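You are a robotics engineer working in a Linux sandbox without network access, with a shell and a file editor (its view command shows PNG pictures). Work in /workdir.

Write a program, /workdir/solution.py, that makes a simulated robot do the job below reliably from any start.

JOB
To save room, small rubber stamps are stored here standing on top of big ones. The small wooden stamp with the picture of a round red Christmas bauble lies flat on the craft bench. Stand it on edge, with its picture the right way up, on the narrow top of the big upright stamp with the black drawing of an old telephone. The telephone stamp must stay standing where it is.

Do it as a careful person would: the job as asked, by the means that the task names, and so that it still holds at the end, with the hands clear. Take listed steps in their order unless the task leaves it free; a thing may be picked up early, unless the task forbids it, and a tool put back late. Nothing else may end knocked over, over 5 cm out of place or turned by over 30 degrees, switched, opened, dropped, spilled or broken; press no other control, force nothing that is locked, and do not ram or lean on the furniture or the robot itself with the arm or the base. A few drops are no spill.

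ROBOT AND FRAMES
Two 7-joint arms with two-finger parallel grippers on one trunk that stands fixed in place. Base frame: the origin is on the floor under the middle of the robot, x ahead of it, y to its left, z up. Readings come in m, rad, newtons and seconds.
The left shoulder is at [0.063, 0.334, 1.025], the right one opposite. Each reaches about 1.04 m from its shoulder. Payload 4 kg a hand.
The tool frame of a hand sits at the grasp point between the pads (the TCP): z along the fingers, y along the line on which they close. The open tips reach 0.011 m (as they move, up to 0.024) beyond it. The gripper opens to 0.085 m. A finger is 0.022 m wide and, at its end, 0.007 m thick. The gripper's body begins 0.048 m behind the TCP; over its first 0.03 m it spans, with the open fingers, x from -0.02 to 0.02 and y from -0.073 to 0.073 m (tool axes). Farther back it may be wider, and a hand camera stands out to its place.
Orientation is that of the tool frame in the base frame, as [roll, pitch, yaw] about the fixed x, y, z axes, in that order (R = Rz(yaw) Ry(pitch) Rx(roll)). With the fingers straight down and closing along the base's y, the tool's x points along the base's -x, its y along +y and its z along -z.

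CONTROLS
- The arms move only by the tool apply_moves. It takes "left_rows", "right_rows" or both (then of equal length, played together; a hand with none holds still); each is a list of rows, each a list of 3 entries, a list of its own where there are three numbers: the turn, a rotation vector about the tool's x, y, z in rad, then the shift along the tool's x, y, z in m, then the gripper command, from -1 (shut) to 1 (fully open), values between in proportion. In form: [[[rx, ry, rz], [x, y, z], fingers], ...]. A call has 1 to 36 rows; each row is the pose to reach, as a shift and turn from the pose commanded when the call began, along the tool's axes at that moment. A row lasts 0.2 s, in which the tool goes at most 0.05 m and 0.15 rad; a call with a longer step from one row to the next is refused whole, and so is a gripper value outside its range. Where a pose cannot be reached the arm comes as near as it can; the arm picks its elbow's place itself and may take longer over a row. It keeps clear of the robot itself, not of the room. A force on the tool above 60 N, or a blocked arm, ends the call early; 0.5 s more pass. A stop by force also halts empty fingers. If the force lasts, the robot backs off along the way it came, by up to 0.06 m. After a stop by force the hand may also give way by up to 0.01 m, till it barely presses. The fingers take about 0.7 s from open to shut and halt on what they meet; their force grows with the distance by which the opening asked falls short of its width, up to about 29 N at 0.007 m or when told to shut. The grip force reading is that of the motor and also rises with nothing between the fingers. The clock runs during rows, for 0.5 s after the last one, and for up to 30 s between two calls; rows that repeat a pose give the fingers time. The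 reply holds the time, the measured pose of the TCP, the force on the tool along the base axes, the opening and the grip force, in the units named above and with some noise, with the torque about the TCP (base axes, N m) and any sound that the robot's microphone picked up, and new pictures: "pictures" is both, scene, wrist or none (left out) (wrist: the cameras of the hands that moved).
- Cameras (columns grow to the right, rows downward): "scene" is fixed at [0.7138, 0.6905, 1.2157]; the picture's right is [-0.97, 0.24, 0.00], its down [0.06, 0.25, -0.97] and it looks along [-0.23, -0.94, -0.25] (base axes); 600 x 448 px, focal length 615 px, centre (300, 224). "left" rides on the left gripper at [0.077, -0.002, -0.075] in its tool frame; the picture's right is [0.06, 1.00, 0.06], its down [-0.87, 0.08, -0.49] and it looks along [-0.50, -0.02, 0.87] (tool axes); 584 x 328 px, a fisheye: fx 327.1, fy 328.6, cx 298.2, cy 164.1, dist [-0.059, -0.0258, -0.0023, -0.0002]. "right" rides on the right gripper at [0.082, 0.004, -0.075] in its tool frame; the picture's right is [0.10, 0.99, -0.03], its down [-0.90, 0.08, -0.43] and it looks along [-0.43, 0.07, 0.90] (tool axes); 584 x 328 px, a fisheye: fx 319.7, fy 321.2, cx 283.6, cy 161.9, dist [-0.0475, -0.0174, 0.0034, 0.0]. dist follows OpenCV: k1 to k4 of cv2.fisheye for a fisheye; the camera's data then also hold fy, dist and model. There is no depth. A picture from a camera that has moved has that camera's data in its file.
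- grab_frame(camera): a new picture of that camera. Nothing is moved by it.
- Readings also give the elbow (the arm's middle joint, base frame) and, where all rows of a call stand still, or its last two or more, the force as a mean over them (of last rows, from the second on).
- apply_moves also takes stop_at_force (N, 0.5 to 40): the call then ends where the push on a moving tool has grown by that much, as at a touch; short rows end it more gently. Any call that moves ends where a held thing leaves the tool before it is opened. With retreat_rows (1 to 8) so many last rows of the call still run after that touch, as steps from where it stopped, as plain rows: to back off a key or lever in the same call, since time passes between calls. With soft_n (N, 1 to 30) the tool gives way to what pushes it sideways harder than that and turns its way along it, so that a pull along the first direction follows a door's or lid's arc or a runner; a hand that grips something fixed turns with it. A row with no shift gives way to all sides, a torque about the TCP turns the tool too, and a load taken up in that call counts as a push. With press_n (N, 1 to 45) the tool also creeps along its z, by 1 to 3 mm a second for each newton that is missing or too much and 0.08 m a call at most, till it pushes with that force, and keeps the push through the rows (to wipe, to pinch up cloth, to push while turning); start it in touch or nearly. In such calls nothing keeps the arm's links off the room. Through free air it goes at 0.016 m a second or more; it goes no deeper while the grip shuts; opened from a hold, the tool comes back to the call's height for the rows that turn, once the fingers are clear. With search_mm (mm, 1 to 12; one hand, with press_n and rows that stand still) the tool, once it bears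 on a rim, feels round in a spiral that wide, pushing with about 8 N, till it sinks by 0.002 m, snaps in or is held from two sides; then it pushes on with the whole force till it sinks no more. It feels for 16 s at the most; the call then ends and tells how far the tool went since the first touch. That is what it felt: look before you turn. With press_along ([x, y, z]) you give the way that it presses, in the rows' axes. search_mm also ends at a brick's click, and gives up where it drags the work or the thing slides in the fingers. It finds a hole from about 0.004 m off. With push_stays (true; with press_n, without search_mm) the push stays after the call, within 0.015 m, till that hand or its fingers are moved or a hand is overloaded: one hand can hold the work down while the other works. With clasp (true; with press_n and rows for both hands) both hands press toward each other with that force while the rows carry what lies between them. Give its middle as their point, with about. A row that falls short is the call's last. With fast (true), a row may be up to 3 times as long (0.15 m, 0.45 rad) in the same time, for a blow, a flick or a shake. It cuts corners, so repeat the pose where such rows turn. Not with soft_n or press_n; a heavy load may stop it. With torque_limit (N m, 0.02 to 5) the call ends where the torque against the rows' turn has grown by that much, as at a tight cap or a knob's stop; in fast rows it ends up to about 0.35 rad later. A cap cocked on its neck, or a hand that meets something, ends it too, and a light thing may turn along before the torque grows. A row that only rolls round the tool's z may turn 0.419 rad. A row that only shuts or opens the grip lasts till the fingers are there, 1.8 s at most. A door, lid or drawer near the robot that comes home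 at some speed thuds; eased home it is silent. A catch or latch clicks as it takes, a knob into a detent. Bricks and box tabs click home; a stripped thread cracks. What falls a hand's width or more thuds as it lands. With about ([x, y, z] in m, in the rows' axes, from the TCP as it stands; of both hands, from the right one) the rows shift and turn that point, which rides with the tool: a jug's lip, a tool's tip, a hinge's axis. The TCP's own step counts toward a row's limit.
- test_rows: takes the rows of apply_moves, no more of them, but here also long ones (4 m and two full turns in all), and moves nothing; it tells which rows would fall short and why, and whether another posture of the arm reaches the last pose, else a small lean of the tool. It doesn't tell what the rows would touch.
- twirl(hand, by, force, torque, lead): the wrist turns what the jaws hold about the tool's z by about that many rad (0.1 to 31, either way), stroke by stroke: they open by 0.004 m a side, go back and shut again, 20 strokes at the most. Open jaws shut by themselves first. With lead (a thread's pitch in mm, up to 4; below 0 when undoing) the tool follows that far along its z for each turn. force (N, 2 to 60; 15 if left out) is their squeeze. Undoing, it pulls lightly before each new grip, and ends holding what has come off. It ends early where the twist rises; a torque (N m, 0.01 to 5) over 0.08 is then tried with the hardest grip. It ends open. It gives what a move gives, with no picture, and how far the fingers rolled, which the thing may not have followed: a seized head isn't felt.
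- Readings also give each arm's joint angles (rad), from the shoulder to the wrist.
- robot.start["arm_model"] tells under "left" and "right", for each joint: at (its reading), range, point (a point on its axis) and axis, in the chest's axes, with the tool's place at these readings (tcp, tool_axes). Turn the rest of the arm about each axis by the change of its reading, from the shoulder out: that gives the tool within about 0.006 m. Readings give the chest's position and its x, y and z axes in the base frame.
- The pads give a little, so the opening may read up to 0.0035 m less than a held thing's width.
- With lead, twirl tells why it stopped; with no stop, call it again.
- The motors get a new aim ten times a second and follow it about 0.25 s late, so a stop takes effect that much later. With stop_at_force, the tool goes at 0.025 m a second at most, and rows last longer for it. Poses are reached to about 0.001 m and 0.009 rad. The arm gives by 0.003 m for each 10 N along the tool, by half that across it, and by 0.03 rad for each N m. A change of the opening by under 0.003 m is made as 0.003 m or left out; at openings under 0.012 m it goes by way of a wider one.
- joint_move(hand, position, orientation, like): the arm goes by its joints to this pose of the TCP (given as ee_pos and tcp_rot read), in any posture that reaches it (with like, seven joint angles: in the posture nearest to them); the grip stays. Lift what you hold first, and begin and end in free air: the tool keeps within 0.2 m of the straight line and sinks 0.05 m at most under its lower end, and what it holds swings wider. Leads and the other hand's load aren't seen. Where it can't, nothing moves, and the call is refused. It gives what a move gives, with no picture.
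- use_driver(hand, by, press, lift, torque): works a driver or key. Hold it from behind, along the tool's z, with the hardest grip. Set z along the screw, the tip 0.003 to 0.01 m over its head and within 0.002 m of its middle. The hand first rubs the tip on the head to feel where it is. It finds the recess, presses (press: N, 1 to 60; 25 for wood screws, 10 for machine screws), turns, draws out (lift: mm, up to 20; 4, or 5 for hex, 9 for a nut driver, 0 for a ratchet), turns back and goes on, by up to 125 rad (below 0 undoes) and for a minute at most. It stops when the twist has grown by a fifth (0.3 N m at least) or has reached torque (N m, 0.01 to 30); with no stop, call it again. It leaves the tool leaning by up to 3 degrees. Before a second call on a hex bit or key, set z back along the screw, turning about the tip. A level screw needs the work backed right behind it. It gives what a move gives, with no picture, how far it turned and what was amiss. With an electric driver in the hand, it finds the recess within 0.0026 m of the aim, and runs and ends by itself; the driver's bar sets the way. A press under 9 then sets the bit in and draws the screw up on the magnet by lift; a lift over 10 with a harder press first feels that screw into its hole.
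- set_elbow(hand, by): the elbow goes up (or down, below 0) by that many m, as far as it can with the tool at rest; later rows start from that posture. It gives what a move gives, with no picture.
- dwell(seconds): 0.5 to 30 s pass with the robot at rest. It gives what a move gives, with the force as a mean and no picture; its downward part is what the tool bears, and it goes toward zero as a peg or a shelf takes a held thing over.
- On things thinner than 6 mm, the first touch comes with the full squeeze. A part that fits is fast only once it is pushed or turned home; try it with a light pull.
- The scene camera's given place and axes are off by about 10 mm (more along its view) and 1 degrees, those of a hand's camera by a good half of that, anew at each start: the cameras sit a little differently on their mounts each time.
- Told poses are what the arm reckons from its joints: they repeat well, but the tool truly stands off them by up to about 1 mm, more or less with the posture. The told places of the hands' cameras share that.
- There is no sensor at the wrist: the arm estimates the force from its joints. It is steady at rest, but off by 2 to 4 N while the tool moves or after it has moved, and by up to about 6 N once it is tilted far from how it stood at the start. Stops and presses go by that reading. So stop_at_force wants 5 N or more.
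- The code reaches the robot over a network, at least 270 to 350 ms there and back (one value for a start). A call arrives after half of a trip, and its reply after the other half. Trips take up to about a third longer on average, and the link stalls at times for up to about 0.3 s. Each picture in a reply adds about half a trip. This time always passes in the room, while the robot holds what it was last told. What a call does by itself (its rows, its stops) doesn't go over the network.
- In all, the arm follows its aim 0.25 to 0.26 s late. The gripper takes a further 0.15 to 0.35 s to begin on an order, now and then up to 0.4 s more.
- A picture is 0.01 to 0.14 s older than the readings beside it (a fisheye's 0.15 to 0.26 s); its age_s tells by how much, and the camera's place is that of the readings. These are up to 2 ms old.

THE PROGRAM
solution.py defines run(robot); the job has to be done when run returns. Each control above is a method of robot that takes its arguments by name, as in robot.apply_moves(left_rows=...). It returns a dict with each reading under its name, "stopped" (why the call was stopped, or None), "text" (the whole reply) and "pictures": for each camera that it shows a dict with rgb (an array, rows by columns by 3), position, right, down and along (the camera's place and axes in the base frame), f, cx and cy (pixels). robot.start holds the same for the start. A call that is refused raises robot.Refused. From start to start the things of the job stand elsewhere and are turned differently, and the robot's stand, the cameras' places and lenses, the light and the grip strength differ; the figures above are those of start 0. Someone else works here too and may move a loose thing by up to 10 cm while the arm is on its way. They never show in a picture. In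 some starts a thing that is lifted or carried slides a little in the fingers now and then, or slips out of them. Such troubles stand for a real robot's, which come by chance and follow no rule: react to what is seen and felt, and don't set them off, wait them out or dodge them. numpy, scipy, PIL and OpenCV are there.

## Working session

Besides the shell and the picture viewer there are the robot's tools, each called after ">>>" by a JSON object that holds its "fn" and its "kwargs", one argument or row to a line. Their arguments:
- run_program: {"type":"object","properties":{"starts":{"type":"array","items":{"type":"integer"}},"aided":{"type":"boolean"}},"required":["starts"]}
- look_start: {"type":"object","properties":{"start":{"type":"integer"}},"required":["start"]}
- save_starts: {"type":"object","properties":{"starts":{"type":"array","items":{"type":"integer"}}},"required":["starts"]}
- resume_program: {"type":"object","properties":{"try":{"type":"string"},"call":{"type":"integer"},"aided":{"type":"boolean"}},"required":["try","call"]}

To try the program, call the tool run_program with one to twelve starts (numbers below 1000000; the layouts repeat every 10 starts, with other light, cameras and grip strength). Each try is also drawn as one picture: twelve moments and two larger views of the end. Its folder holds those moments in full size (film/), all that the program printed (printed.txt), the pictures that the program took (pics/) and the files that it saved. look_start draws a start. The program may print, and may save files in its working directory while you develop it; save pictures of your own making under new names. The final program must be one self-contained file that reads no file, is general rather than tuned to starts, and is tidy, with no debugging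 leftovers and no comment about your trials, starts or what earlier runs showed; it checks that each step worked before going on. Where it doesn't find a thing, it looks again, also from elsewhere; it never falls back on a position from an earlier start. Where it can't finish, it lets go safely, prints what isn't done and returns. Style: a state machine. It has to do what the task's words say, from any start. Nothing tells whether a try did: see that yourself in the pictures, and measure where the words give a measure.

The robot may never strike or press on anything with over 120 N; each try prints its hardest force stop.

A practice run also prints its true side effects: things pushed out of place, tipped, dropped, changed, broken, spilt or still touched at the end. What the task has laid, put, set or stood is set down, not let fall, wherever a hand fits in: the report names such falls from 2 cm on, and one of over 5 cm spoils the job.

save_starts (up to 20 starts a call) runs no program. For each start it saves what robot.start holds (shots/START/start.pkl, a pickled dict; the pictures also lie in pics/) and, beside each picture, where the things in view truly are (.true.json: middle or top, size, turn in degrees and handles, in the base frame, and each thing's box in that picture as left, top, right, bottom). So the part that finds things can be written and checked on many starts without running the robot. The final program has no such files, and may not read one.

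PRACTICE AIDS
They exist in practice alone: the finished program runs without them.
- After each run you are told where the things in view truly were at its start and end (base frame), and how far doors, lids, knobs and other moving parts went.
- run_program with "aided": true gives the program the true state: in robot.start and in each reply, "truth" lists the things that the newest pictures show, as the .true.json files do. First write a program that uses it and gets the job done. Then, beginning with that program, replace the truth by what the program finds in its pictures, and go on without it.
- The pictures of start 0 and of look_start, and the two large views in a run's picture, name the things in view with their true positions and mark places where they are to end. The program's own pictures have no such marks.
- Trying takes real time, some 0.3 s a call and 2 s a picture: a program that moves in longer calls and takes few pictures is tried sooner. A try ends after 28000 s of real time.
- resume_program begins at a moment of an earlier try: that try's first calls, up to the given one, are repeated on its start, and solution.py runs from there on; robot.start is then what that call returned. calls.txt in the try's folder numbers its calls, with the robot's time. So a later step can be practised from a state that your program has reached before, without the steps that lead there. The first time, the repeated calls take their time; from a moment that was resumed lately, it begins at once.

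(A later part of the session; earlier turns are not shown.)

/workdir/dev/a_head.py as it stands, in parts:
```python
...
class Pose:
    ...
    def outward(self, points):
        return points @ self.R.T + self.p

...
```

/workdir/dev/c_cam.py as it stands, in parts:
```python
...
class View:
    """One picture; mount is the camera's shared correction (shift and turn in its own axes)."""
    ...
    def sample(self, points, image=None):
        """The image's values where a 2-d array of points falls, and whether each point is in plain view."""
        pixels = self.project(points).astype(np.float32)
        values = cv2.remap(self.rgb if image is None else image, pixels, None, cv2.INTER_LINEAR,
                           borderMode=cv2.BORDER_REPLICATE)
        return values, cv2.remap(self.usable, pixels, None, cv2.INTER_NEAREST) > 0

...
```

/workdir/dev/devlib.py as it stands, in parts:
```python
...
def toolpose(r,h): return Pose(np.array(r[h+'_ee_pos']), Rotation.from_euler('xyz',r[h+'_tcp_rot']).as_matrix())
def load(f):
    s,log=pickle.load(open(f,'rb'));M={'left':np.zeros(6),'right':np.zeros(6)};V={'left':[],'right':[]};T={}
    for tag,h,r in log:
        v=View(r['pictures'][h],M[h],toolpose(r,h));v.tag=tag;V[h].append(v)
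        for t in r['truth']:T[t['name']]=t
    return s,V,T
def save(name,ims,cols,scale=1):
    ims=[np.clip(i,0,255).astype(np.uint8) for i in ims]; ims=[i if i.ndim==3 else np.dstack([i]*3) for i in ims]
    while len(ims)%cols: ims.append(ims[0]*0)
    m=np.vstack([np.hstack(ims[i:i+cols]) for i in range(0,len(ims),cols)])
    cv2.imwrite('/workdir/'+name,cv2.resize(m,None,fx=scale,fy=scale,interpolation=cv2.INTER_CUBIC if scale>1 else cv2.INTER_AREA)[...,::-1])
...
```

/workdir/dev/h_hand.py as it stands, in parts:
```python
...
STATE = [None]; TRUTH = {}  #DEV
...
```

```bash
cd /workdir/runs; cat > ../dev/v.sh <<'EOF'
#!/bin/bash
grep -v "test " /workdir/runs/$1/dev.txt | awk '/^STATE/{s=$2} !( /^    / && (s=="survey"||s=="locate"))' | grep -v " [rl] 1 err" | sed -E "s/\[['\"].*joints allow.*\]$//" | cut -c1-${2:-200}
EOF
chmod +x ../dev/v.sh; ../dev/v.sh 006_start14 | head -120
```

```text
STATE survey right cpu 0.4
bench 0.8606 0.4022
tel [(0.58, [0.726, 0.214]), (0.58, [0.726, 0.214]), (0.17, [0.726, 0.213]), (0.17, [0.726, 0.213]), (0.12, [0.614, 0.05])]
bench 0.8610 0.3518
   [5] tel [0.725  0.2113 0.902 ] yaw 167.3 tilt 0.0 w 125.9 score 0.53 | ERR [-1.  -0.7 -2. ] true 167.0 0 1.0000 [  0.8877   0.1341   0.6475  -5.6321 -12.3279  -6.118 ]
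STATE locate right cpu 8.3
  glimpse [5] bau [ 0.824  -0.0863  0.8699] yaw -102.5 tilt 90.0 w 52.0 score 0.95 | ERR [ 1.  -4.3 -3.1] true -103.0 90
  located [7] bau [ 0.8219 -0.0829  0.8715] yaw -103.0 tilt 90.0 w 51.1 score 0.96 | ERR [-1.1 -0.9 -1.5] true -103.0 90
STATE plan right cpu 10.5
  plan right 149 2.6967 False [ 0.78   -0.03    0.8753] [ 0.1721  0.7465 -0.6428] [ 0.6634 -0.383  -0.6428]
STATE approach right cpu 12.3
    65.4000 r 3 err [-0.1  0.3  0. ] 0.0070 F [-1.6, -0.2, 0.7] w 0.0772  
    68.0000 r 7 err [-0.3 -0.9 -1. ] 0.0040 F [-2.4, -2.9, 1.9] w 0.0772  
  before grasp [8] bau [ 0.8226 -0.0834  0.872 ] yaw -103.0 tilt 90.0 w 51.1 score 0.97 | ERR [-0.4 -1.4 -1. ] true -103.0 90
STATE grasp right cpu 12.5
    73.6000 r 15 err [-0.1  0.3 -0.8] 0.0040 F [-1.4, -1.0, 1.3] w 0.0772  
    75.7000 r 3 err [ 0.  -0.3  0.7] 0.0010 F [-1.3, -1.2, 1.2] w 0.0559  
STATE lift right cpu 12.5
    77.3000 r 4 err [-0.2 -0.3 -0.1] 0.0010 F [-1.3, -1.7, -1.1] w 0.0559  
  held [0.1 1.  0.5] [-0.1  0.6  0. ] [9] bau [ 0.8235 -0.0834  0.9113] yaw -103.1 tilt 89.9 w 51.1 score 0.97 | ERR [ 0.5 -0.4 -0.7] true -103.0 90
STATE carry right cpu 12.6
    84.4000 r 21 err [0.1 1.1 0.9] 0.0050 F [-0.7, -1.1, -0.2] w 0.0559  
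STATE lower right cpu 12.8
  held [-0.  -0.5  0.3] [0.1 1.  0.2] [10] bau [ 0.7806 -0.0289  0.9137] yaw 150.1 tilt 90.4 w 51.1 score 0.95 | ERR [-1.4  0.1 -0.3] true 150.0 90
    87.8000 r 6 err [-0.4 -0.7 -0.6] 0.0040 F [-0.9, -0.1, 1.6] w 0.0559  
  held [0.3 0.4 0.2] [ 0.1  0.2 -0. ] [11] bau [ 0.7798 -0.0313  0.8776] yaw 150.1 tilt 90.1 w 51.1 score 0.95 | ERR [-1.2 -0.3 -0.4] true 150.0 90
    93.3000 r 16 err [ 1.  -0.1  3. ] 0.0060 F [-2.6, -0.9, 5.8] w 0.0559  
  held [-0.4 -0.7 -0.2] [0.  0.6 0. ] [12] bau [ 0.781  -0.0305  0.8726] yaw 150.1 tilt 90.3 w 51.1 score 0.95 | ERR [-1.  -0.5 -0.4] true 150.0 90
  touched False gap -0.0003
STATE release right cpu 13.2
    96.8000 r 3 err [0. 0. 0.] 0.0010 F [-1.4, -0.3, 1.9] w 0.0616  
    98.7000 r 3 err [0.  0.  0.1] 0.0000 F [-1.4, -0.2, 2.0] w 0.0775  
    100.9000 r 7 err [-0.8  0.3 -2.8] 0.0130 F [-0.3, 0.7, 0.3] w 0.0772  
STATE check right cpu 13.2
  after release [13] bau [ 0.7803 -0.0307  0.8727] yaw 150.2 tilt 90.0 w 51.1 score 0.98 | ERR [-1.7 -0.7 -0.3] true 150.0 90
STATE plan right cpu 13.3
  plan right 48 1.2000 True [0.7253 0.2128 0.9721] [ 0.2486  0.4338 -0.866 ] [ 0.1899  0.8449 -0.5   ]
STATE approach right cpu 15.0
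    105.8000 r 3 err [0.  0.  0.1] 0.0020 F [-0.2, 0.7, 0.4] w 0.0737  
    110.7000 r 18 err [-0.3 -0.3 -0.5] 0.0070 F [-0.4, 1.1, 1.4] w 0.0737  
  before grasp [14] bau [ 0.7815 -0.0315  0.8728] yaw 150.1 tilt 90.0 w 51.1 score 0.97 | ERR [-0.5 -1.5 -0.2] true 150.0 90
STATE grasp right cpu 15.2
    116.5000 r 16 err [-0.4  1.7 -0.4] 0.0010 F [-1.9, -1.2, 1.4] w 0.0737  
    118.8000 r 3 err [ 0.3 -0.6  0.6] 0.0010 F [-2.0, -1.2, 1.5] w 0.0521  
STATE lift right cpu 15.2
    120.4000 r 4 err [-0.2 -0.2 -0.3] 0.0010 F [-0.2, -0.7, -1.6] w 0.0521  
  held [-0.9  0.9  0.2] [-0.1  0.2 -0.1] [15] bau [ 0.7818 -0.0319  0.9119] yaw 150.1 tilt 90.3 w 51.1 score 0.93 | ERR [-0.2 -0.9 -1.1] true 150.0 90
STATE carry right cpu 15.4
    125.7000 r 31 err [  31.9 -136.8  -29.8] 1.7130 F [-0.4, -1.9, 0.2] w 0.0281 stopped in row 14 (right hand): the held thing left the tool; the commanded pose is now the measured one 
SETBACK stopped in row 14 (right hand): the held thing left the tool; the commanded pose is now the measured one
STATE recover right cpu 15.5
    128.0000 r 3 err [0.  0.1 0.2] 0.0020 F [-0.5, -1.9, 0.2] w 0.0853  
    130.2000 r 7 err [ 0.2 -0.1 -0.3] 0.0000 F [-1.1, -1.0, 0.7] w 0.0853  
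STATE locate right cpu 15.5
  glimpse [19] bau [0.7062 0.1676 0.8755] yaw -89.7 tilt 90.0 w 51.1 score 0.79 | ERR [-2.8 -4.4  2.5] true -90.0 90
  located [21] bau [0.7092 0.171  0.8704] yaw -89.8 tilt 90.0 w 51.1 score 0.71 | ERR [ 0.2 -1.  -2.6] true -90.0 90
SETBACK the small stamp is not where it was seen
STATE locate right cpu 16.7
  glimpse [22] bau [0.7079 0.1676 0.8764] yaw -89.7 tilt 90.0 w 51.1 score 0.76 | ERR [-1.1 -4.4  3.4] true -90.0 90
  located [24] bau [0.7093 0.1711 0.8703] yaw -89.9 tilt 90.0 w 51.1 score 0.70 | ERR [ 0.3 -0.9 -2.7] true -90.0 90
SETBACK the small stamp is not where it was seen
STATE locate right cpu 17.4
  glimpse [25] bau [0.7081 0.1679 0.8765] yaw -89.6 tilt 90.0 w 51.1 score 0.76 | ERR [-0.9 -4.1  3.5] true -90.0 90
  located [27] bau [0.7093 0.1711 0.8699] yaw -89.8 tilt 90.0 w 51.1 score 0.70 | ERR [ 0.3 -0.9 -3.1] true -90.0 90
SETBACK the small stamp is not where it was seen
STATE locate right cpu 18.1
  glimpse [28] bau [0.7081 0.1678 0.8761] yaw -89.6 tilt 90.0 w 51.1 score 0.76 | ERR [-0.9 -4.2  3.1] true -90.0 90
  located [30] bau [0.7092 0.171  0.87  ] yaw -89.7 tilt 90.0 w 51.1 score 0.70 | ERR [ 0.2 -1.  -3. ] true -90.0 90
SETBACK the small stamp is not where it was seen
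STATE locate right cpu 18.7
  glimpse [31] bau [0.7083 0.1682 0.8753] yaw -89.7 tilt 90.0 w 51.1 score 0.77 | ERR [-0.7 -3.8  2.3] true -90.0 90
  located [33] bau [0.7092 0.1708 0.8706] yaw -89.9 tilt 90.0 w 51.1 score 0.70 | ERR [ 0.2 -1.2 -2.4] true -90.0 90
SETBACK the small stamp is not where it was seen
STATE locate right cpu 19.3
  glimpse [34] bau [0.708  0.1677 0.8763] yaw -89.7 tilt 90.0 w 51.1 score 0.75 | ERR [-1.  -4.3  3.3] true -90.0 90
  located [36] bau [0.7093 0.1709 0.8701] yaw -89.9 tilt 90.0 w 51.1 score 0.70 | ERR [ 0.3 -1.1 -2.9] true -90.0 90
SETBACK the small stamp is not where it was seen
STATE locate right cpu 19.9
  glimpse [37] bau [0.7082 0.1682 0.8755] yaw -89.6 tilt 90.0 w 51.1 score 0.76 | ERR [-0.8 -3.8  2.5] true -90.0 90
  located [39] bau [0.709  0.1701 0.8726] yaw -89.7 tilt 90.0 w 51.1 score 0.70 | ERR [-0.  -1.9 -0.4] true -90.0 90
SETBACK the small stamp is not where it was seen
STATE locate right cpu 20.4
  glimpse [40] bau [0.708  0.1679 0.8764] yaw -89.6 tilt 90.0 w 51.1 score 0.76 | ERR [-1.  -4.1  3.4] true -90.0 90
  located [42] bau [0.7104 0.1711 0.8683] yaw -89.6 tilt 90.0 w 51.1 score 0.67 | ERR [ 1.4 -0.9 -4.7] true -90.0 90
SETBACK the small stamp is not where it was seen
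STATE locate right cpu 21.0
  glimpse [43] bau [0.7083 0.1681 0.8754] yaw -89.7 tilt 90.0 w 51.1 score 0.76 | ERR [-0.7 -3.9  2.4] true -90.0 90
  located [45] bau [0.7092 0.171  0.8704] yaw -89.5 tilt 90.0 w 51.1 score 0.72 | ERR [ 0.2 -1.  -2.6] true -90.0 90
SETBACK the small stamp is not where it was seen
STATE locate right cpu 21.5
  glimpse [53] bau [0.7073 0.1688 0.8772] yaw -89.6 tilt 90.0 w 51.1 score 0.78 | ERR [-1.7 -3.2  4.2] true -90.0 90
  located [55] bau [0.7092 0.1712 0.8705] yaw -89.5 tilt 90.0 w 51.1 score 0.69 | ERR [ 0.2 -0.8 -2.5] true -90.0 90
SETBACK the small stamp is not where it was seen
STATE locate right cpu 23.9
  glimpse [56] bau [0.7081 0.1683 0.8762] yaw -89.5 tilt 90.0 w 51.1 score 0.75 | ERR [-0.9 -3.7  3.2] true -90.0 90
  located [58] bau [0.7093 0.1709 0.8704] yaw -89.8 tilt 90.0 w 51.1 score 0.70 | ERR [ 0.3 -1.1 -2.6] true -90.0 90
SETBACK the small stamp is not where it was seen
STATE locate right cpu 24.5
  glimpse [59] bau [0.7081 0.1678 0.8765] yaw -89.6 tilt 90.0 w 51.1 score 0.75 | ERR [-0.9 -4.2  3.5] true -90.0 90
  located [61] bau [0.7092 0.1709 0.8703] yaw -89.8 tilt 90.0 w 51.1 score 0.71 | ERR [ 0.2 -1.1 -2.7] true -90.0 90
SETBACK the small stamp is not where it was seen
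STATE locate right cpu 25.1
  glimpse [62] bau [0.7081 0.1679 0.8758] yaw -89.7 tilt 90.0 w 51.1 score 0.75 | ERR [-0.9 -4.1  2.8] true -90.0 90
  located [64] bau [0.7094 0.1711 0.8701] yaw -89.7 tilt 90.0 w 51.1 score 0.70 | ERR [ 0.4 -0.9 -2.9] true -90.0 90
SETBACK the small stamp is not where it was seen
STATE locate right cpu 25.7
  glimpse [66] bau [0.7083 0.1674 0.8758] yaw -89.9 tilt 90.0 w 51.1 score 0.79 | ERR [-0.7 -4.6  2.8] true -90.0 90
  located [68] bau [0.7091 0.1709 0.8703] yaw -90.0 tilt 90.0 w 51.1 score 0.68 | ERR [ 0.1 -1.1 -2.7] true -90.0 90
SETBACK the small stamp is not where it was seen
STATE give_up right cpu 26.7
```

View /workdir/runs/006_start14/film.png

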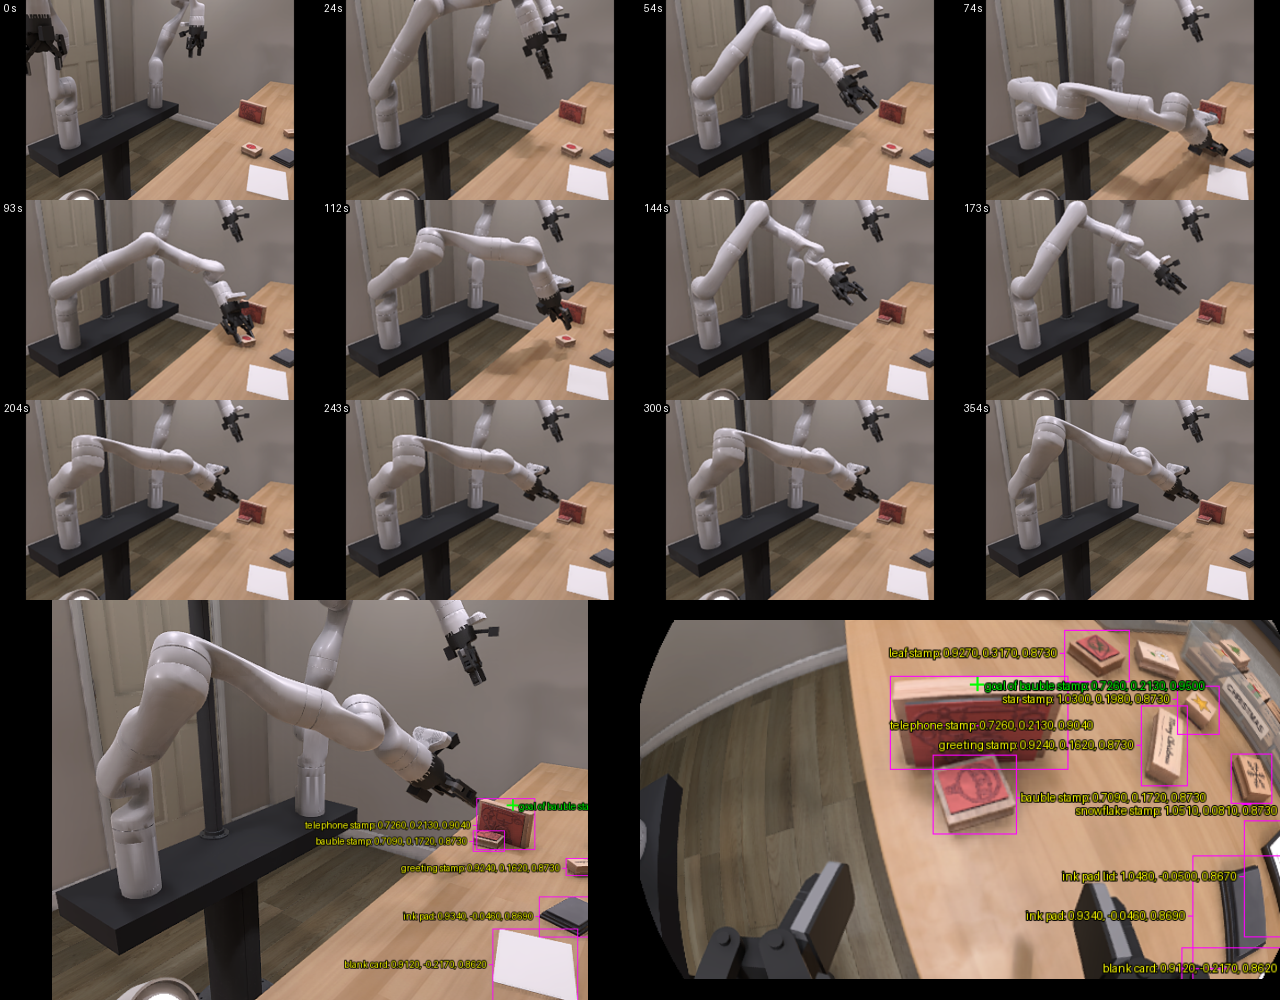

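```bash
cd /workdir/dev && cat >> devlib.py <<'EOF'
def loadrec(name):
    s,R=pickle.load(open(f'/workdir/runs/{name}/rec.pkl','rb'));V=[]
    for r in R:
        h=r['side'];v=View(r['pic'],r['mount'],toolpose(r['reply'],h),r['reply'][h+'_gripper_width']);v.rec=r;v.state=r['state'];v.side=h
        v.T={t['name']:t for t in r['reply'].get('truth',[])};V.append(v)
    return s,V
EOF
cat > t9.py <<'EOF'
from devlib import *
from f_picture import *
s,V=loadrec('006_start14')
ims=[]
X,Z=np.meshgrid((np.arange(560)-279.5)/8000,-(np.arange(560)-279.5)/8000)
for i in (20,21,23,24):
    v=V[i]
    f=[f for f in V[21].rec['fits']][-1]
    P=Pose(np.array([f[1][0],f[1][1],0.8615+0.0095]),f[2])
    ims.append(v.sample(P.outward(np.dstack([X,0*X+0.0145,Z])))[0])
for i in (8,9,13,15):
    v=V[i]
    f=v.rec['fits'][-1]
    P=Pose(f[1],f[2])
    ims.append(v.sample(P.outward(np.dstack([X,0*X-f[3][1],Z])))[0])
save('m1.png',ims,4,0.8)
save('m2.png',[V[i].rgb for i in (19,20,21,15)],2,1.5)
EOF
python3 t9.py; for s in 10 16 17; do echo == $s; ./v.sh 006_start$s | grep -v "^    .*w 0.0[0-9]*  *$" ; done
```

```text
== 10
STATE survey right cpu 0.4
bench 0.8627 0.3819
tel [(0.56, [0.718, 0.129]), (0.55, [0.718, 0.13]), (0.09, [0.718, 0.128]), (0.09, [0.718, 0.128]), (0.07, [1.058, -0.019])]
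bench 0.8634 0.3538
   [5] tel [0.7177 0.1308 0.9054] yaw 30.5 tilt 0.0 w 125.3 score 0.53 | ERR [-0.3 -1.2 -0.6] true 31.0 0 1.0000 [ 5.4214  2.6454  1.2415  4.3893 -4.8084 -0.5983]
STATE locate right cpu 8.5
  glimpse [5] bau [ 0.7566 -0.0801  0.8715] yaw -79.9 tilt 90.0 w 52.0 score 0.96 | ERR [ 2.6 -3.1 -3.5] true -80.0 90
  located [7] bau [ 0.7545 -0.0773  0.8742] yaw -80.0 tilt 90.0 w 51.2 score 0.97 | ERR [ 0.5 -0.3 -0.8] true -80.0 90
STATE plan right cpu 10.6
  plan right 31 2.6093 False [ 0.69   -0.12    0.8778] [ 0.633   0.1119 -0.766 ] [ 0.      0.6428 -0.766 ]
STATE approach right cpu 12.2
  before grasp [8] bau [ 0.7542 -0.0776  0.8745] yaw -79.8 tilt 90.0 w 51.2 score 0.97 | ERR [ 0.2 -0.6 -0.5] true -80.0 90
STATE grasp right cpu 12.4
STATE lift right cpu 12.4
    80.6000 r 4 err [-0.5  0.  -1.1] 0.0020 F [1.7, -1.9, -0.5] w 0.0216 stopped in row 4 (right hand): the held thing left the tool; the commanded pose is now the measured one 
SETBACK stopped in row 4 (right hand): the held thing left the tool; the commanded pose is now the measured one
STATE recover right cpu 12.4
STATE locate right cpu 12.4
  glimpse [9] bau [ 0.7537 -0.0793  0.8739] yaw -82.4 tilt 90.0 w 51.2 score 0.97 | ERR [-0.3 -0.3 -1.1] true -83.0 90
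  located [11] bau [ 0.7537 -0.0791  0.8743] yaw -82.5 tilt 90.0 w 51.2 score 0.96 | ERR [-0.3 -0.1 -0.7] true -83.0 90
STATE plan right cpu 14.4
  plan right 31 2.6075 False [ 0.69   -0.12    0.8778] [ 0.6372  0.0843 -0.766 ] [ 0.      0.6428 -0.766 ]
STATE approach right cpu 16.0
    joint_move 116.5000 [ 0.11  0.52 -0.61  1.23  0.73  0.9  -0.72] [ 0.11  0.54 -0.61  1.22  0.74  0.9  -0.73] 0.0526 None
  before grasp [12] bau [ 0.7535 -0.0794  0.8746] yaw -82.5 tilt 90.0 w 51.2 score 0.97 | ERR [-0.5 -0.4 -0.4] true -83.0 90
STATE grasp right cpu 16.2
STATE lift right cpu 16.3
  held [ 0.1  0.9 -0.3] [-0.1  0.5 -0.3] [13] bau [ 0.7535 -0.0804  0.9151] yaw -82.2 tilt 89.8 w 51.2 score 0.93 | ERR [ 0.5 -1.4  0.1] true -82.0 90
STATE carry right cpu 16.4
STATE lower right cpu 16.5
  held [ 0.1 -0.4 -0.2] [ 0.1 -0.8  0. ] [14] bau [ 0.6902 -0.1203  0.9151] yaw -0.0 tilt 90.6 w 51.2 score 0.96 | ERR [ 1.2 -0.3  0.1] true 0.0 90
  held [-0.4  0.1  0.2] [-0.1 -0.3 -0.1] [15] bau [ 0.69   -0.1199  0.8799] yaw 0.0 tilt 90.6 w 51.2 score 0.96 | ERR [ 1.  -0.9 -0.1] true 0.0 90
  held [ 0.2 -0.2 -0.4] [-0.1 -0.1  0.1] [16] bau [ 0.6897 -0.12    0.8748] yaw -0.0 tilt 90.6 w 51.2 score 0.96 | ERR [ 0.7 -1.  -0.2] true 0.0 90
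  touched False gap -0.0005
STATE release right cpu 16.9
STATE check right cpu 17.0
  after release [17] bau [ 0.6893 -0.1198  0.8745] yaw 0.0 tilt 90.0 w 51.2 score 0.97 | ERR [ 0.3 -0.8 -0.5] true 0.0 90
STATE plan right cpu 17.1
  plan left 49 1.4335 True [0.7185 0.1295 0.9754] [ 0.0002 -0.6428 -0.766 ] [ 0.3884 -0.6603 -0.6428]
STATE survey left cpu 18.9
bench 0.8640 0.4017
tel [(0.48, [0.719, 0.131]), (0.12, [0.719, 0.131]), (0.07, [0.979, 0.031]), (0.07, [0.978, 0.032]), (0.05, [0.793, 0.39])]
bench 0.8641 0.3946
   [23] tel [0.7176 0.1316 0.9034] yaw 30.7 tilt 0.0 w 126.0 score 0.48 | ERR [-0.4 -0.4 -2.6] true 31.0 0 1.0000 [ 0.5083  5.9368  1.9186 -4.4322 -1.2544  2.3921]
STATE locate left cpu 25.5
  glimpse [24] bau [ 0.6905 -0.1238  0.8705] yaw 0.1 tilt 90.0 w 51.2 score 0.95 | ERR [ 1.5 -4.8 -4.5] true 0.0 90
  located [26] bau [ 0.6877 -0.1191  0.8753] yaw -0.1 tilt 90.0 w 51.2 score 0.93 | ERR [-1.3 -0.1  0.3] true 0.0 90
STATE plan left cpu 28.5
  plan left 49 1.1286 True [0.7184 0.1303 0.9736] [-0.0006 -0.6428 -0.766 ] [ 0.3909 -0.6588 -0.6428]
STATE approach left cpu 30.1
    joint_move 221.8000 [ 0.45  0.81  0.43  0.65  2.15 -1.57 -1.81] [ 0.45  0.79  0.43  0.67  2.15 -1.56 -1.8 ] 0.0765 None
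  before grasp [27] bau [ 0.6876 -0.1191  0.8726] yaw 0.0 tilt 90.0 w 51.2 score 0.97 | ERR [-1.4 -0.1 -2.4] true 0.0 90
STATE grasp left cpu 30.3
STATE lift left cpu 30.3
  held [-0.1  0.2  0.7] [0.5 5.1 0.5] [28] bau [ 0.6873 -0.1199  0.9119] yaw -0.2 tilt 95.1 w 51.2 score 0.90 | ERR [-0.7 -0.9 -2.1] true 0.0 90
STATE carry left cpu 30.5
STATE lower left cpu 30.6
  held [-1.1 -0.1  0.9] [ 0.3 -2.2 -0.2] [29] bau [0.7205 0.1275 0.9989] yaw -149.7 tilt 2.4 w 51.2 score 0.94 | ERR [-0.5 -0.5 -1.1] true -149.0 3
  tel now [-0.5 -0.2  1.2] [29] tel [0.7173 0.1311 0.9046] yaw 30.7 tilt 0.0 w 126.0 score 0.29 | ERR [-0.7 -0.9 -1.4] true 31.0 0
  held [-0.2  0.  -0.5] [ 0.  -0.1 -0.1] [30] bau [0.7196 0.1283 0.9793] yaw -149.1 tilt 0.4 w 51.2 score 0.94 | ERR [-0.4 -0.7 -0.7] true -148.0 1
  tel now [-0.1  0.2  1.5] [30] tel [0.7174 0.1317 0.9049] yaw 30.5 tilt 0.0 w 126.0 score 0.26 | ERR [-0.6 -0.3 -1.1] true 31.0 0
    250.7000 l 18 err [-0.1 -0.2  5.7] 0.0040 F [1.0, 1.3, 0.9] w 0.0520 stopped in row 17 (left hand): the force on the tool changed by as much as was asked; the commanded pose now lies on the row's 
  held [0.4 0.2 0.1] [-0.2 -0.  -0.1] [31] bau [0.7196 0.1284 0.976 ] yaw -148.9 tilt 0.3 w 51.2 score 0.95 | ERR [-0.4 -0.6 -1. ] true -148.0 1
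  touched True gap 0.0024
STATE release left cpu 31.0
STATE check left cpu 31.0
  after release [32] bau [0.7192 0.1279 0.9756] yaw -147.9 tilt 0.0 w 51.2 score 0.97 | ERR [-0.8 -1.1 -1.4] true -148.0 0
STATE finish left cpu 31.2
== 16
STATE survey right cpu 0.5
bench 0.8678 0.4225
tel [(0.53, [0.637, 0.077]), (0.16, [0.502, -0.484]), (0.15, [0.503, -0.462]), (0.13, [0.524, -0.456]), (0.09, [0.637, 0.076])]
bench 0.8673 0.3967
   [5] tel [0.6389 0.079  0.9086] yaw -49.5 tilt 0.0 w 126.0 score 0.52 | ERR [-0.1 -0.  -0.4] true -50.0 0 1.0000 [ 3.2996  7.6564 -2.026   0.6938 -1.912   4.6811]
STATE locate right cpu 8.3
  glimpse [5] bau [ 0.7274 -0.2069  0.8771] yaw -109.7 tilt 90.0 w 52.0 score 0.90 | ERR [ 1.4 -0.9 -0.9] true -110.0 90
  located [7] bau [ 0.7256 -0.2056  0.8787] yaw -109.7 tilt 90.0 w 51.2 score 0.96 | ERR [-0.4  0.4  0.7] true -110.0 90
STATE plan right cpu 10.7
  plan right 147 2.1802 False [ 0.72   -0.18    0.8817] [ 0.1686  0.4707 -0.866 ] [ 0.25  -0.433 -0.866]
STATE approach right cpu 12.5
    joint_move 79.8000 [-0.34  0.81 -0.85  0.65  0.14  1.56  1.01] [-0.31  0.83 -0.79  0.63  0.11  1.56  1.03] 0.0865 None
  before grasp [8] bau [ 0.7259 -0.2063  0.8786] yaw -109.6 tilt 90.0 w 51.2 score 0.97 | ERR [-0.1 -0.3  0.6] true -110.0 90
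STATE grasp right cpu 12.8
STATE lift right cpu 12.8
  held [0.1 0.7 0.1] [-0.1 -0.1  0.1] [9] bau [ 0.7268 -0.2069  0.9178] yaw -109.7 tilt 90.1 w 51.2 score 0.96 | ERR [ 0.8 -0.9 -0.2] true -110.0 90
STATE carry right cpu 12.9
    99.1000 r 25 err [ 1.8 -7.7 -0.1] 0.5120 F [-1.5, -1.0, -1.7] w 0.0267 stopped in row 20 (right hand): the held thing left the tool; the commanded pose is now the measured one 
SETBACK stopped in row 20 (right hand): the held thing left the tool; the commanded pose is now the measured one
STATE recover right cpu 13.0
STATE locate right cpu 13.0
  glimpse [10] bau [ 0.7103 -0.1799  0.8788] yaw 94.7 tilt 90.0 w 51.2 score 0.96 | ERR [0.3 0.1 0.8] true 95.0 90
  located [12] bau [ 0.7106 -0.1794  0.8782] yaw 94.9 tilt 90.0 w 51.2 score 0.97 | ERR [0.6 0.6 0.2] true 95.0 90
STATE plan right cpu 15.0
  plan right 50 1.0286 True [0.6362 0.0767 0.9789] [ 0.7633  0.0648 -0.6428] [ 0.489   0.4172 -0.766 ]
STATE approach right cpu 16.8
  before grasp [13] bau [ 0.7102 -0.1797  0.8788] yaw 94.8 tilt 90.0 w 51.2 score 0.97 | ERR [0.2 0.3 0.8] true 95.0 90
STATE grasp right cpu 16.9
STATE lift right cpu 16.9
  held [-0.2  0.1  1.1] [0.  2.5 0.1] [14] bau [ 0.7116 -0.1798  0.9171] yaw 94.7 tilt 92.5 w 51.2 score 0.96 | ERR [ 0.6  0.2 -0.9] true 94.0 90
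STATE carry right cpu 17.1
STATE lower right cpu 17.2
  held [0.  0.1 1.6] [0.2 1.6 0.2] [15] bau [0.6387 0.0794 1.0032] yaw -49.6 tilt 1.9 w 51.2 score 0.96 | ERR [-0.3  0.4  0.2] true -49.0 1
  tel now [-0.2  0.2  0.8] [15] tel [0.6389 0.0793 0.9094] yaw -49.6 tilt 0.0 w 126.0 score 0.50 | ERR [-0.1  0.3  0.4] true -50.0 0
  held [3.5 0.6 3.9] [ 0.2  5.5 -0.1] [16] bau [0.6383 0.0792 0.9802] yaw -49.7 tilt 5.3 w 51.2 score 0.96 | ERR [0.3 1.2 0.2] true -49.0 2
  tel now [-0.5  0.1  1.2] [16] tel [0.6386 0.0794 0.9099] yaw -49.4 tilt 0.0 w 126.0 score 0.46 | ERR [-0.4  0.4  0.9] true -50.0 0
  held [ 0.  -0.3  0.1] [ 0.  -0.3  0.3] [17] bau [0.6379 0.0774 0.9813] yaw -50.0 tilt 0.4 w 51.2 score 0.96 | ERR [-0.1  0.4 -0.7] true -49.0 3
  tel now [-0.4  0.1  1.1] [17] tel [0.6386 0.0794 0.9097] yaw -49.4 tilt 0.0 w 126.0 score 0.43 | ERR [-0.4  0.4  0.7] true -50.0 0
  held [-0.2  0.1 -0.3] [-0.1 -0.5 -0.1] [18] bau [0.6377 0.0788 0.9845] yaw -49.4 tilt 0.3 w 51.2 score 0.96 | ERR [-0.3  0.8  0.5] true -49.0 2
  tel now [-0.4  0.3  1.4] [18] tel [0.6388 0.0795 0.9101] yaw -49.4 tilt 0.0 w 126.0 score 0.44 | ERR [-0.2  0.5  1.1] true -50.0 0
    161.4000 r 18 err [-0.3  0.3  4.9] 0.0080 F [-3.6, -0.2, -0.7] w 0.0519 stopped in row 18 (right hand): the force on the tool changed by as much as was asked; the commanded pose now lies on the ro
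  held [ 0.2 -0.3  0.3] [-0.   0.4 -0.1] [19] bau [0.6379 0.0791 0.9805] yaw -49.4 tilt 0.2 w 51.2 score 0.96 | ERR [-0.1  1.1 -0.5] true -49.0 3
  touched True gap 0.0016
STATE release right cpu 18.7
STATE check right cpu 18.8
  after release [20] bau [0.6386 0.078  0.9803] yaw -48.6 tilt 0.0 w 51.2 score 0.97 | ERR [-0.4  0.   0.3] true -49.0 0
STATE finish right cpu 18.9
== 17
STATE survey right cpu 0.5
bench 0.8711 0.4065
tel [(0.26, [0.786, 0.157]), (0.18, [0.786, 0.159]), (0.16, [0.786, 0.157]), (0.15, [0.781, 0.134]), (0.1, [1.088, 0.035])]
bench 0.8712 0.3572
   [5] tel [0.7852 0.1615 0.9117] yaw 78.9 tilt 0.0 w 125.9 score 0.49 | ERR [ 0.2  0.5 -0.3] true 79.0 0 1.0000 [ -1.0259  -5.1708   0.7489  -8.1872 -12.6115   2.5993]
STATE locate right cpu 8.2
  glimpse [5] bau [ 0.8159 -0.0403  0.8777] yaw -77.7 tilt 90.0 w 52.0 score 0.96 | ERR [ 1.9 -2.3 -4.3] true -77.0 90
  located [7] bau [ 0.8142 -0.0375  0.8811] yaw -77.5 tilt 90.0 w 51.2 score 0.95 | ERR [ 0.2  0.5 -0.9] true -77.0 90
STATE plan right cpu 10.4
  plan right 31 2.8173 False [ 0.69   -0.03    0.8856] [ 0.6276  0.139  -0.766 ] [ 0.      0.6428 -0.766 ]
STATE approach right cpu 12.0
  before grasp [8] bau [ 0.8137 -0.0377  0.8818] yaw -77.2 tilt 90.0 w 51.2 score 0.98 | ERR [-0.3  0.3 -0.2] true -77.0 90
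STATE grasp right cpu 12.1
STATE lift right cpu 12.2
  held [-0.1  0.2  0.6] [-0.1 -0.9  0.1] [9] bau [ 0.8137 -0.0382  0.9215] yaw -77.4 tilt 91.0 w 51.2 score 0.95 | ERR [-0.3 -0.2 -0.5] true -77.0 90
STATE carry right cpu 12.3
    85.1000 r 15 err [24.6  0.1 -0.2] 0.2940 F [3.0, 0.4, -0.7] w 0.0184 stopped in row 12 (right hand): the held thing left the tool; the commanded pose is now the measured one 
SETBACK stopped in row 12 (right hand): the held thing left the tool; the commanded pose is now the measured one
STATE recover right cpu 12.4
STATE locate right cpu 12.4
  glimpse [10] bau [ 0.7307 -0.0385  0.8816] yaw -21.5 tilt 90.0 w 51.2 score 0.97 | ERR [-0.3  0.5 -0.4] true -22.0 90
  located [12] bau [ 0.7311 -0.0382  0.8813] yaw -21.5 tilt 90.0 w 51.2 score 0.96 | ERR [ 0.1  0.8 -0.7] true -22.0 90
STATE plan right cpu 14.4
  plan right 184 2.6025 False [ 0.72   -0.06    0.8856] [ 0.5979 -0.2359 -0.766 ] [ 0.6209  0.1664 -0.766 ]
STATE approach right cpu 16.0
  before grasp [13] bau [ 0.7304 -0.0385  0.8818] yaw -21.4 tilt 90.0 w 51.2 score 0.97 | ERR [-0.6  0.5 -0.2] true -22.0 90
STATE grasp right cpu 16.2
STATE lift right cpu 16.2
    122.7000 r 4 err [ 0.  -0.6  0.2] 0.0040 F [0.4, 2.1, -1.3] w 0.0408 stopped in row 4 (right hand): the held thing left the tool; the commanded pose is now the measured one 
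SETBACK stopped in row 4 (right hand): the held thing left the tool; the commanded pose is now the measured one
STATE recover right cpu 16.2
STATE locate right cpu 16.2
  glimpse [14] bau [ 0.7354 -0.0403  0.8816] yaw -20.3 tilt 90.0 w 51.2 score 0.97 | ERR [-0.6  0.7 -0.4] true -20.0 90
  located [16] bau [ 0.7355 -0.0401  0.882 ] yaw -20.3 tilt 90.0 w 51.2 score 0.96 | ERR [-0.5  0.9  0. ] true -20.0 90
STATE plan right cpu 18.2
  plan right 184 2.5716 False [ 0.72   -0.06    0.8856] [ 0.6029 -0.223  -0.766 ] [ 0.6209  0.1664 -0.766 ]
STATE approach right cpu 19.9
    joint_move 152.6000 [ 0.7   0.69  0.    0.81  0.62  1.3  -1.12] [ 0.71  0.69  0.04  0.82  0.59  1.28 -1.11] 0.0563 None
  before grasp [17] bau [ 0.7353 -0.0401  0.8817] yaw -20.4 tilt 90.0 w 51.2 score 0.97 | ERR [-0.7  0.9 -0.3] true -20.0 90
STATE grasp right cpu 20.1
STATE lift right cpu 20.1
  held [-0.6  0.4  1. ] [-0.3  0.6 -0.3] [18] bau [ 0.7352 -0.0408  0.9199] yaw -20.3 tilt 90.6 w 51.2 score 0.94 | ERR [ 0.2  0.2 -0.1] true -20.0 90
STATE carry right cpu 20.3
STATE lower right cpu 20.3
  held [-0.3 -0.2 -0. ] [-0.4  0.2 -0.2] [19] bau [ 0.7199 -0.0597  0.9239] yaw 15.1 tilt 90.2 w 51.2 score 0.96 | ERR [-0.1  0.3 -0.1] true 15.0 89
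  held [-0.3  0.3  0.2] [-0.1  0.4 -0.1] [20] bau [ 0.7202 -0.0603  0.8875] yaw 15.1 tilt 90.0 w 51.2 score 0.96 | ERR [ 0.2 -0.3 -0.5] true 15.0 89
  held [ 0.3  0.1 -0.2] [-0.1 -0.3 -0.1] [21] bau [ 0.7204 -0.0601  0.8822] yaw 15.1 tilt 90.3 w 51.2 score 0.95 | ERR [ 0.4 -0.1  0.2] true 15.0 89
  touched False gap -0.0009
STATE release right cpu 20.8
STATE check right cpu 20.8
  after release [22] bau [ 0.7198 -0.0598  0.8817] yaw 15.2 tilt 90.0 w 51.2 score 0.98 | ERR [-0.2  0.2 -0.3] true 15.0 90
STATE plan right cpu 20.9
  plan left 50 1.4408 True [0.7867 0.1612 0.9819] [ 0.2014 -0.7391 -0.6428] [ 0.6308 -0.1237 -0.766 ]
STATE survey left cpu 22.6
bench 0.8709 0.3692
tel [(0.49, [0.785, 0.158]), (0.35, [0.785, 0.159]), (0.11, [0.785, 0.158]), (0.09, [1.006, -0.019]), (0.07, [1.035, -0.021])]
bench 0.8710 0.3636
   [28] tel [0.7849 0.161  0.9112] yaw 79.0 tilt 0.0 w 126.0 score 0.46 | ERR [-0.1  0.  -0.8] true 79.0 0 1.0000 [ -1.944   -4.7346  -5.725   -2.5769   5.9602 -15.964 ]
STATE locate left cpu 29.2
  glimpse [30] bau [ 0.7199 -0.0606  0.8804] yaw 15.2 tilt 90.0 w 51.2 score 0.96 | ERR [-0.1 -0.6 -1.6] true 15.0 90
  located [32] bau [ 0.7196 -0.0599  0.8809] yaw 15.4 tilt 90.0 w 51.2 score 0.96 | ERR [-0.4  0.1 -1.1] true 15.0 90
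STATE plan left cpu 32.5
  plan left 49 1.1674 True [0.7864 0.1607 0.9814] [ 0.1709 -0.6196 -0.766 ] [ 0.752  -0.146  -0.6428]
STATE approach left cpu 34.3
  before grasp [33] bau [ 0.7194 -0.0597  0.8811] yaw 15.3 tilt 90.0 w 51.2 score 0.98 | ERR [-0.6  0.3 -0.9] true 15.0 90
STATE grasp left cpu 34.5
STATE lift left cpu 34.5
    266.6000 l 4 err [-0.6 -0.1  0.5] 0.0000 F [2.4, 2.7, -0.8] w 0.0376 stopped in row 4 (left hand): the held thing left the tool; the commanded pose is now the measured one 
SETBACK stopped in row 4 (left hand): the held thing left the tool; the commanded pose is now the measured one
STATE recover left cpu 34.5
STATE locate left cpu 34.5
  glimpse [34] bau [ 0.7194 -0.0608  0.8812] yaw 17.6 tilt 90.0 w 51.2 score 0.96 | ERR [-0.6  0.2 -0.8] true 17.0 90
  located [36] bau [ 0.7194 -0.0611  0.8809] yaw 17.2 tilt 90.0 w 51.2 score 0.97 | ERR [-0.6 -0.1 -1.1] true 17.0 90
STATE plan left cpu 37.7
  plan left 49 1.1657 True [0.7864 0.1607 0.9814] [ 0.1903 -0.614  -0.766 ] [ 0.752  -0.146  -0.6428]
STATE approach left cpu 39.6
    joint_move 295.0000 [ 0.5   0.86  0.84  0.65  1.87 -1.54 -1.95] [ 0.52  0.83  0.84  0.68  1.89 -1.54 -1.95] 0.0340 None
  before grasp [37] bau [ 0.7194 -0.0607  0.8813] yaw 17.4 tilt 90.0 w 51.2 score 0.97 | ERR [-0.6  0.3 -0.7] true 17.0 90
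STATE grasp left cpu 39.8
STATE lift left cpu 39.8
  held [1.  0.3 0.4] [0.  2.7 0.1] [38] bau [ 0.7193 -0.0611  0.9211] yaw 17.2 tilt 92.4 w 51.2 score 0.94 | ERR [-0.7 -0.1  0.1] true 17.0 90
STATE carry left cpu 40.0
    311.5000 l 26 err [ -48.8 -182.6  -38.2] 2.0580 F [1.5, 2.2, -1.8] w 0.0224 stopped in row 5 (left hand): the held thing left the tool; the commanded pose is now the measured one 
SETBACK stopped in row 5 (left hand): the held thing left the tool; the commanded pose is now the measured one
STATE recover left cpu 40.1
STATE locate left cpu 40.1
  glimpse [39] bau [ 0.7175 -0.0168  0.8813] yaw 12.1 tilt 90.0 w 51.2 score 0.96 | ERR [-0.5  0.2 -0.7] true 12.0 90
  located [41] bau [ 0.717  -0.0171  0.8813] yaw 12.2 tilt 90.0 w 51.2 score 0.96 | ERR [-1.  -0.1 -0.7] true 12.0 90
STATE plan left cpu 43.0
  plan left 48 1.2295 True [0.7864 0.1607 0.9814] [ 0.1058 -0.4887 -0.866 ] [ 0.8502 -0.165  -0.5   ]
STATE approach left cpu 44.6
    joint_move 353.4000 [-0.05  0.89 -1.23  0.65  0.54  1.53  0.7 ] [-0.03  0.9  -1.2   0.63  0.54  1.52  0.72] 0.0723 None
  before grasp [42] bau [ 0.7172 -0.017   0.8816] yaw 12.2 tilt 90.0 w 51.2 score 0.97 | ERR [-0.8 -0.  -0.4] true 12.0 90
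STATE grasp left cpu 44.8
STATE lift left cpu 44.8
  held [-0.4  0.4  0.7] [ 0.3 -0.5  0. ] [43] bau [ 0.7174 -0.017   0.9212] yaw 12.7 tilt 89.3 w 51.2 score 0.95 | ERR [-0.6  0.   0.2] true 12.0 90
STATE carry left cpu 44.9
STATE lower left cpu 45.0
  held [ 1.4 -0.2  3.7] [0.  1.8 0.1] [44] bau [0.7915 0.1593 1.0031] yaw -101.0 tilt 1.7 w 51.2 score 0.95 | ERR [-0.5  0.3  0.1] true -101.0 3
  tel now [0.5 0.2 1.1] [44] tel [0.7848 0.1616 0.9122] yaw 78.6 tilt 0.0 w 126.0 score 0.27 | ERR [-0.2  0.6  0.2] true 79.0 0
  held [-0.1 -0.1 -0.1] [-0.1 -0.   0. ] [45] bau [0.7892 0.1612 0.9868] yaw -101.1 tilt 0.1 w 51.2 score 0.96 | ERR [ 0.2  0.2 -0.2] true -101.0 1
  tel now [0.8 0.2 0.7] [45] tel [0.7849 0.1619 0.9119] yaw 78.7 tilt 0.0 w 126.0 score 0.37 | ERR [-0.1  0.9 -0.1] true 79.0 0
    382.5000 l 17 err [ 0.2 -0.2  5.3] 0.0010 F [0.1, 4.3, -2.5] w 0.0520 stopped in row 17 (left hand): the force on the tool changed by as much as was asked; the commanded pose now lies on the row's
  held [ 0.2 -0.1 -0.1] [ 0.  -0.   0.1] [46] bau [0.7892 0.1609 0.9837] yaw -101.2 tilt 0.2 w 51.2 score 0.95 | ERR [ 0.2 -0.1 -0.3] true -101.0 1
  touched True gap 0.0023
STATE release left cpu 45.5
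STATE check left cpu 45.5
  after release [47] bau [0.7886 0.1609 0.9832] yaw -100.8 tilt 0.0 w 51.2 score 0.97 | ERR [-0.4 -0.1  0.2] true -101.0 0
STATE finish left cpu 45.6
```

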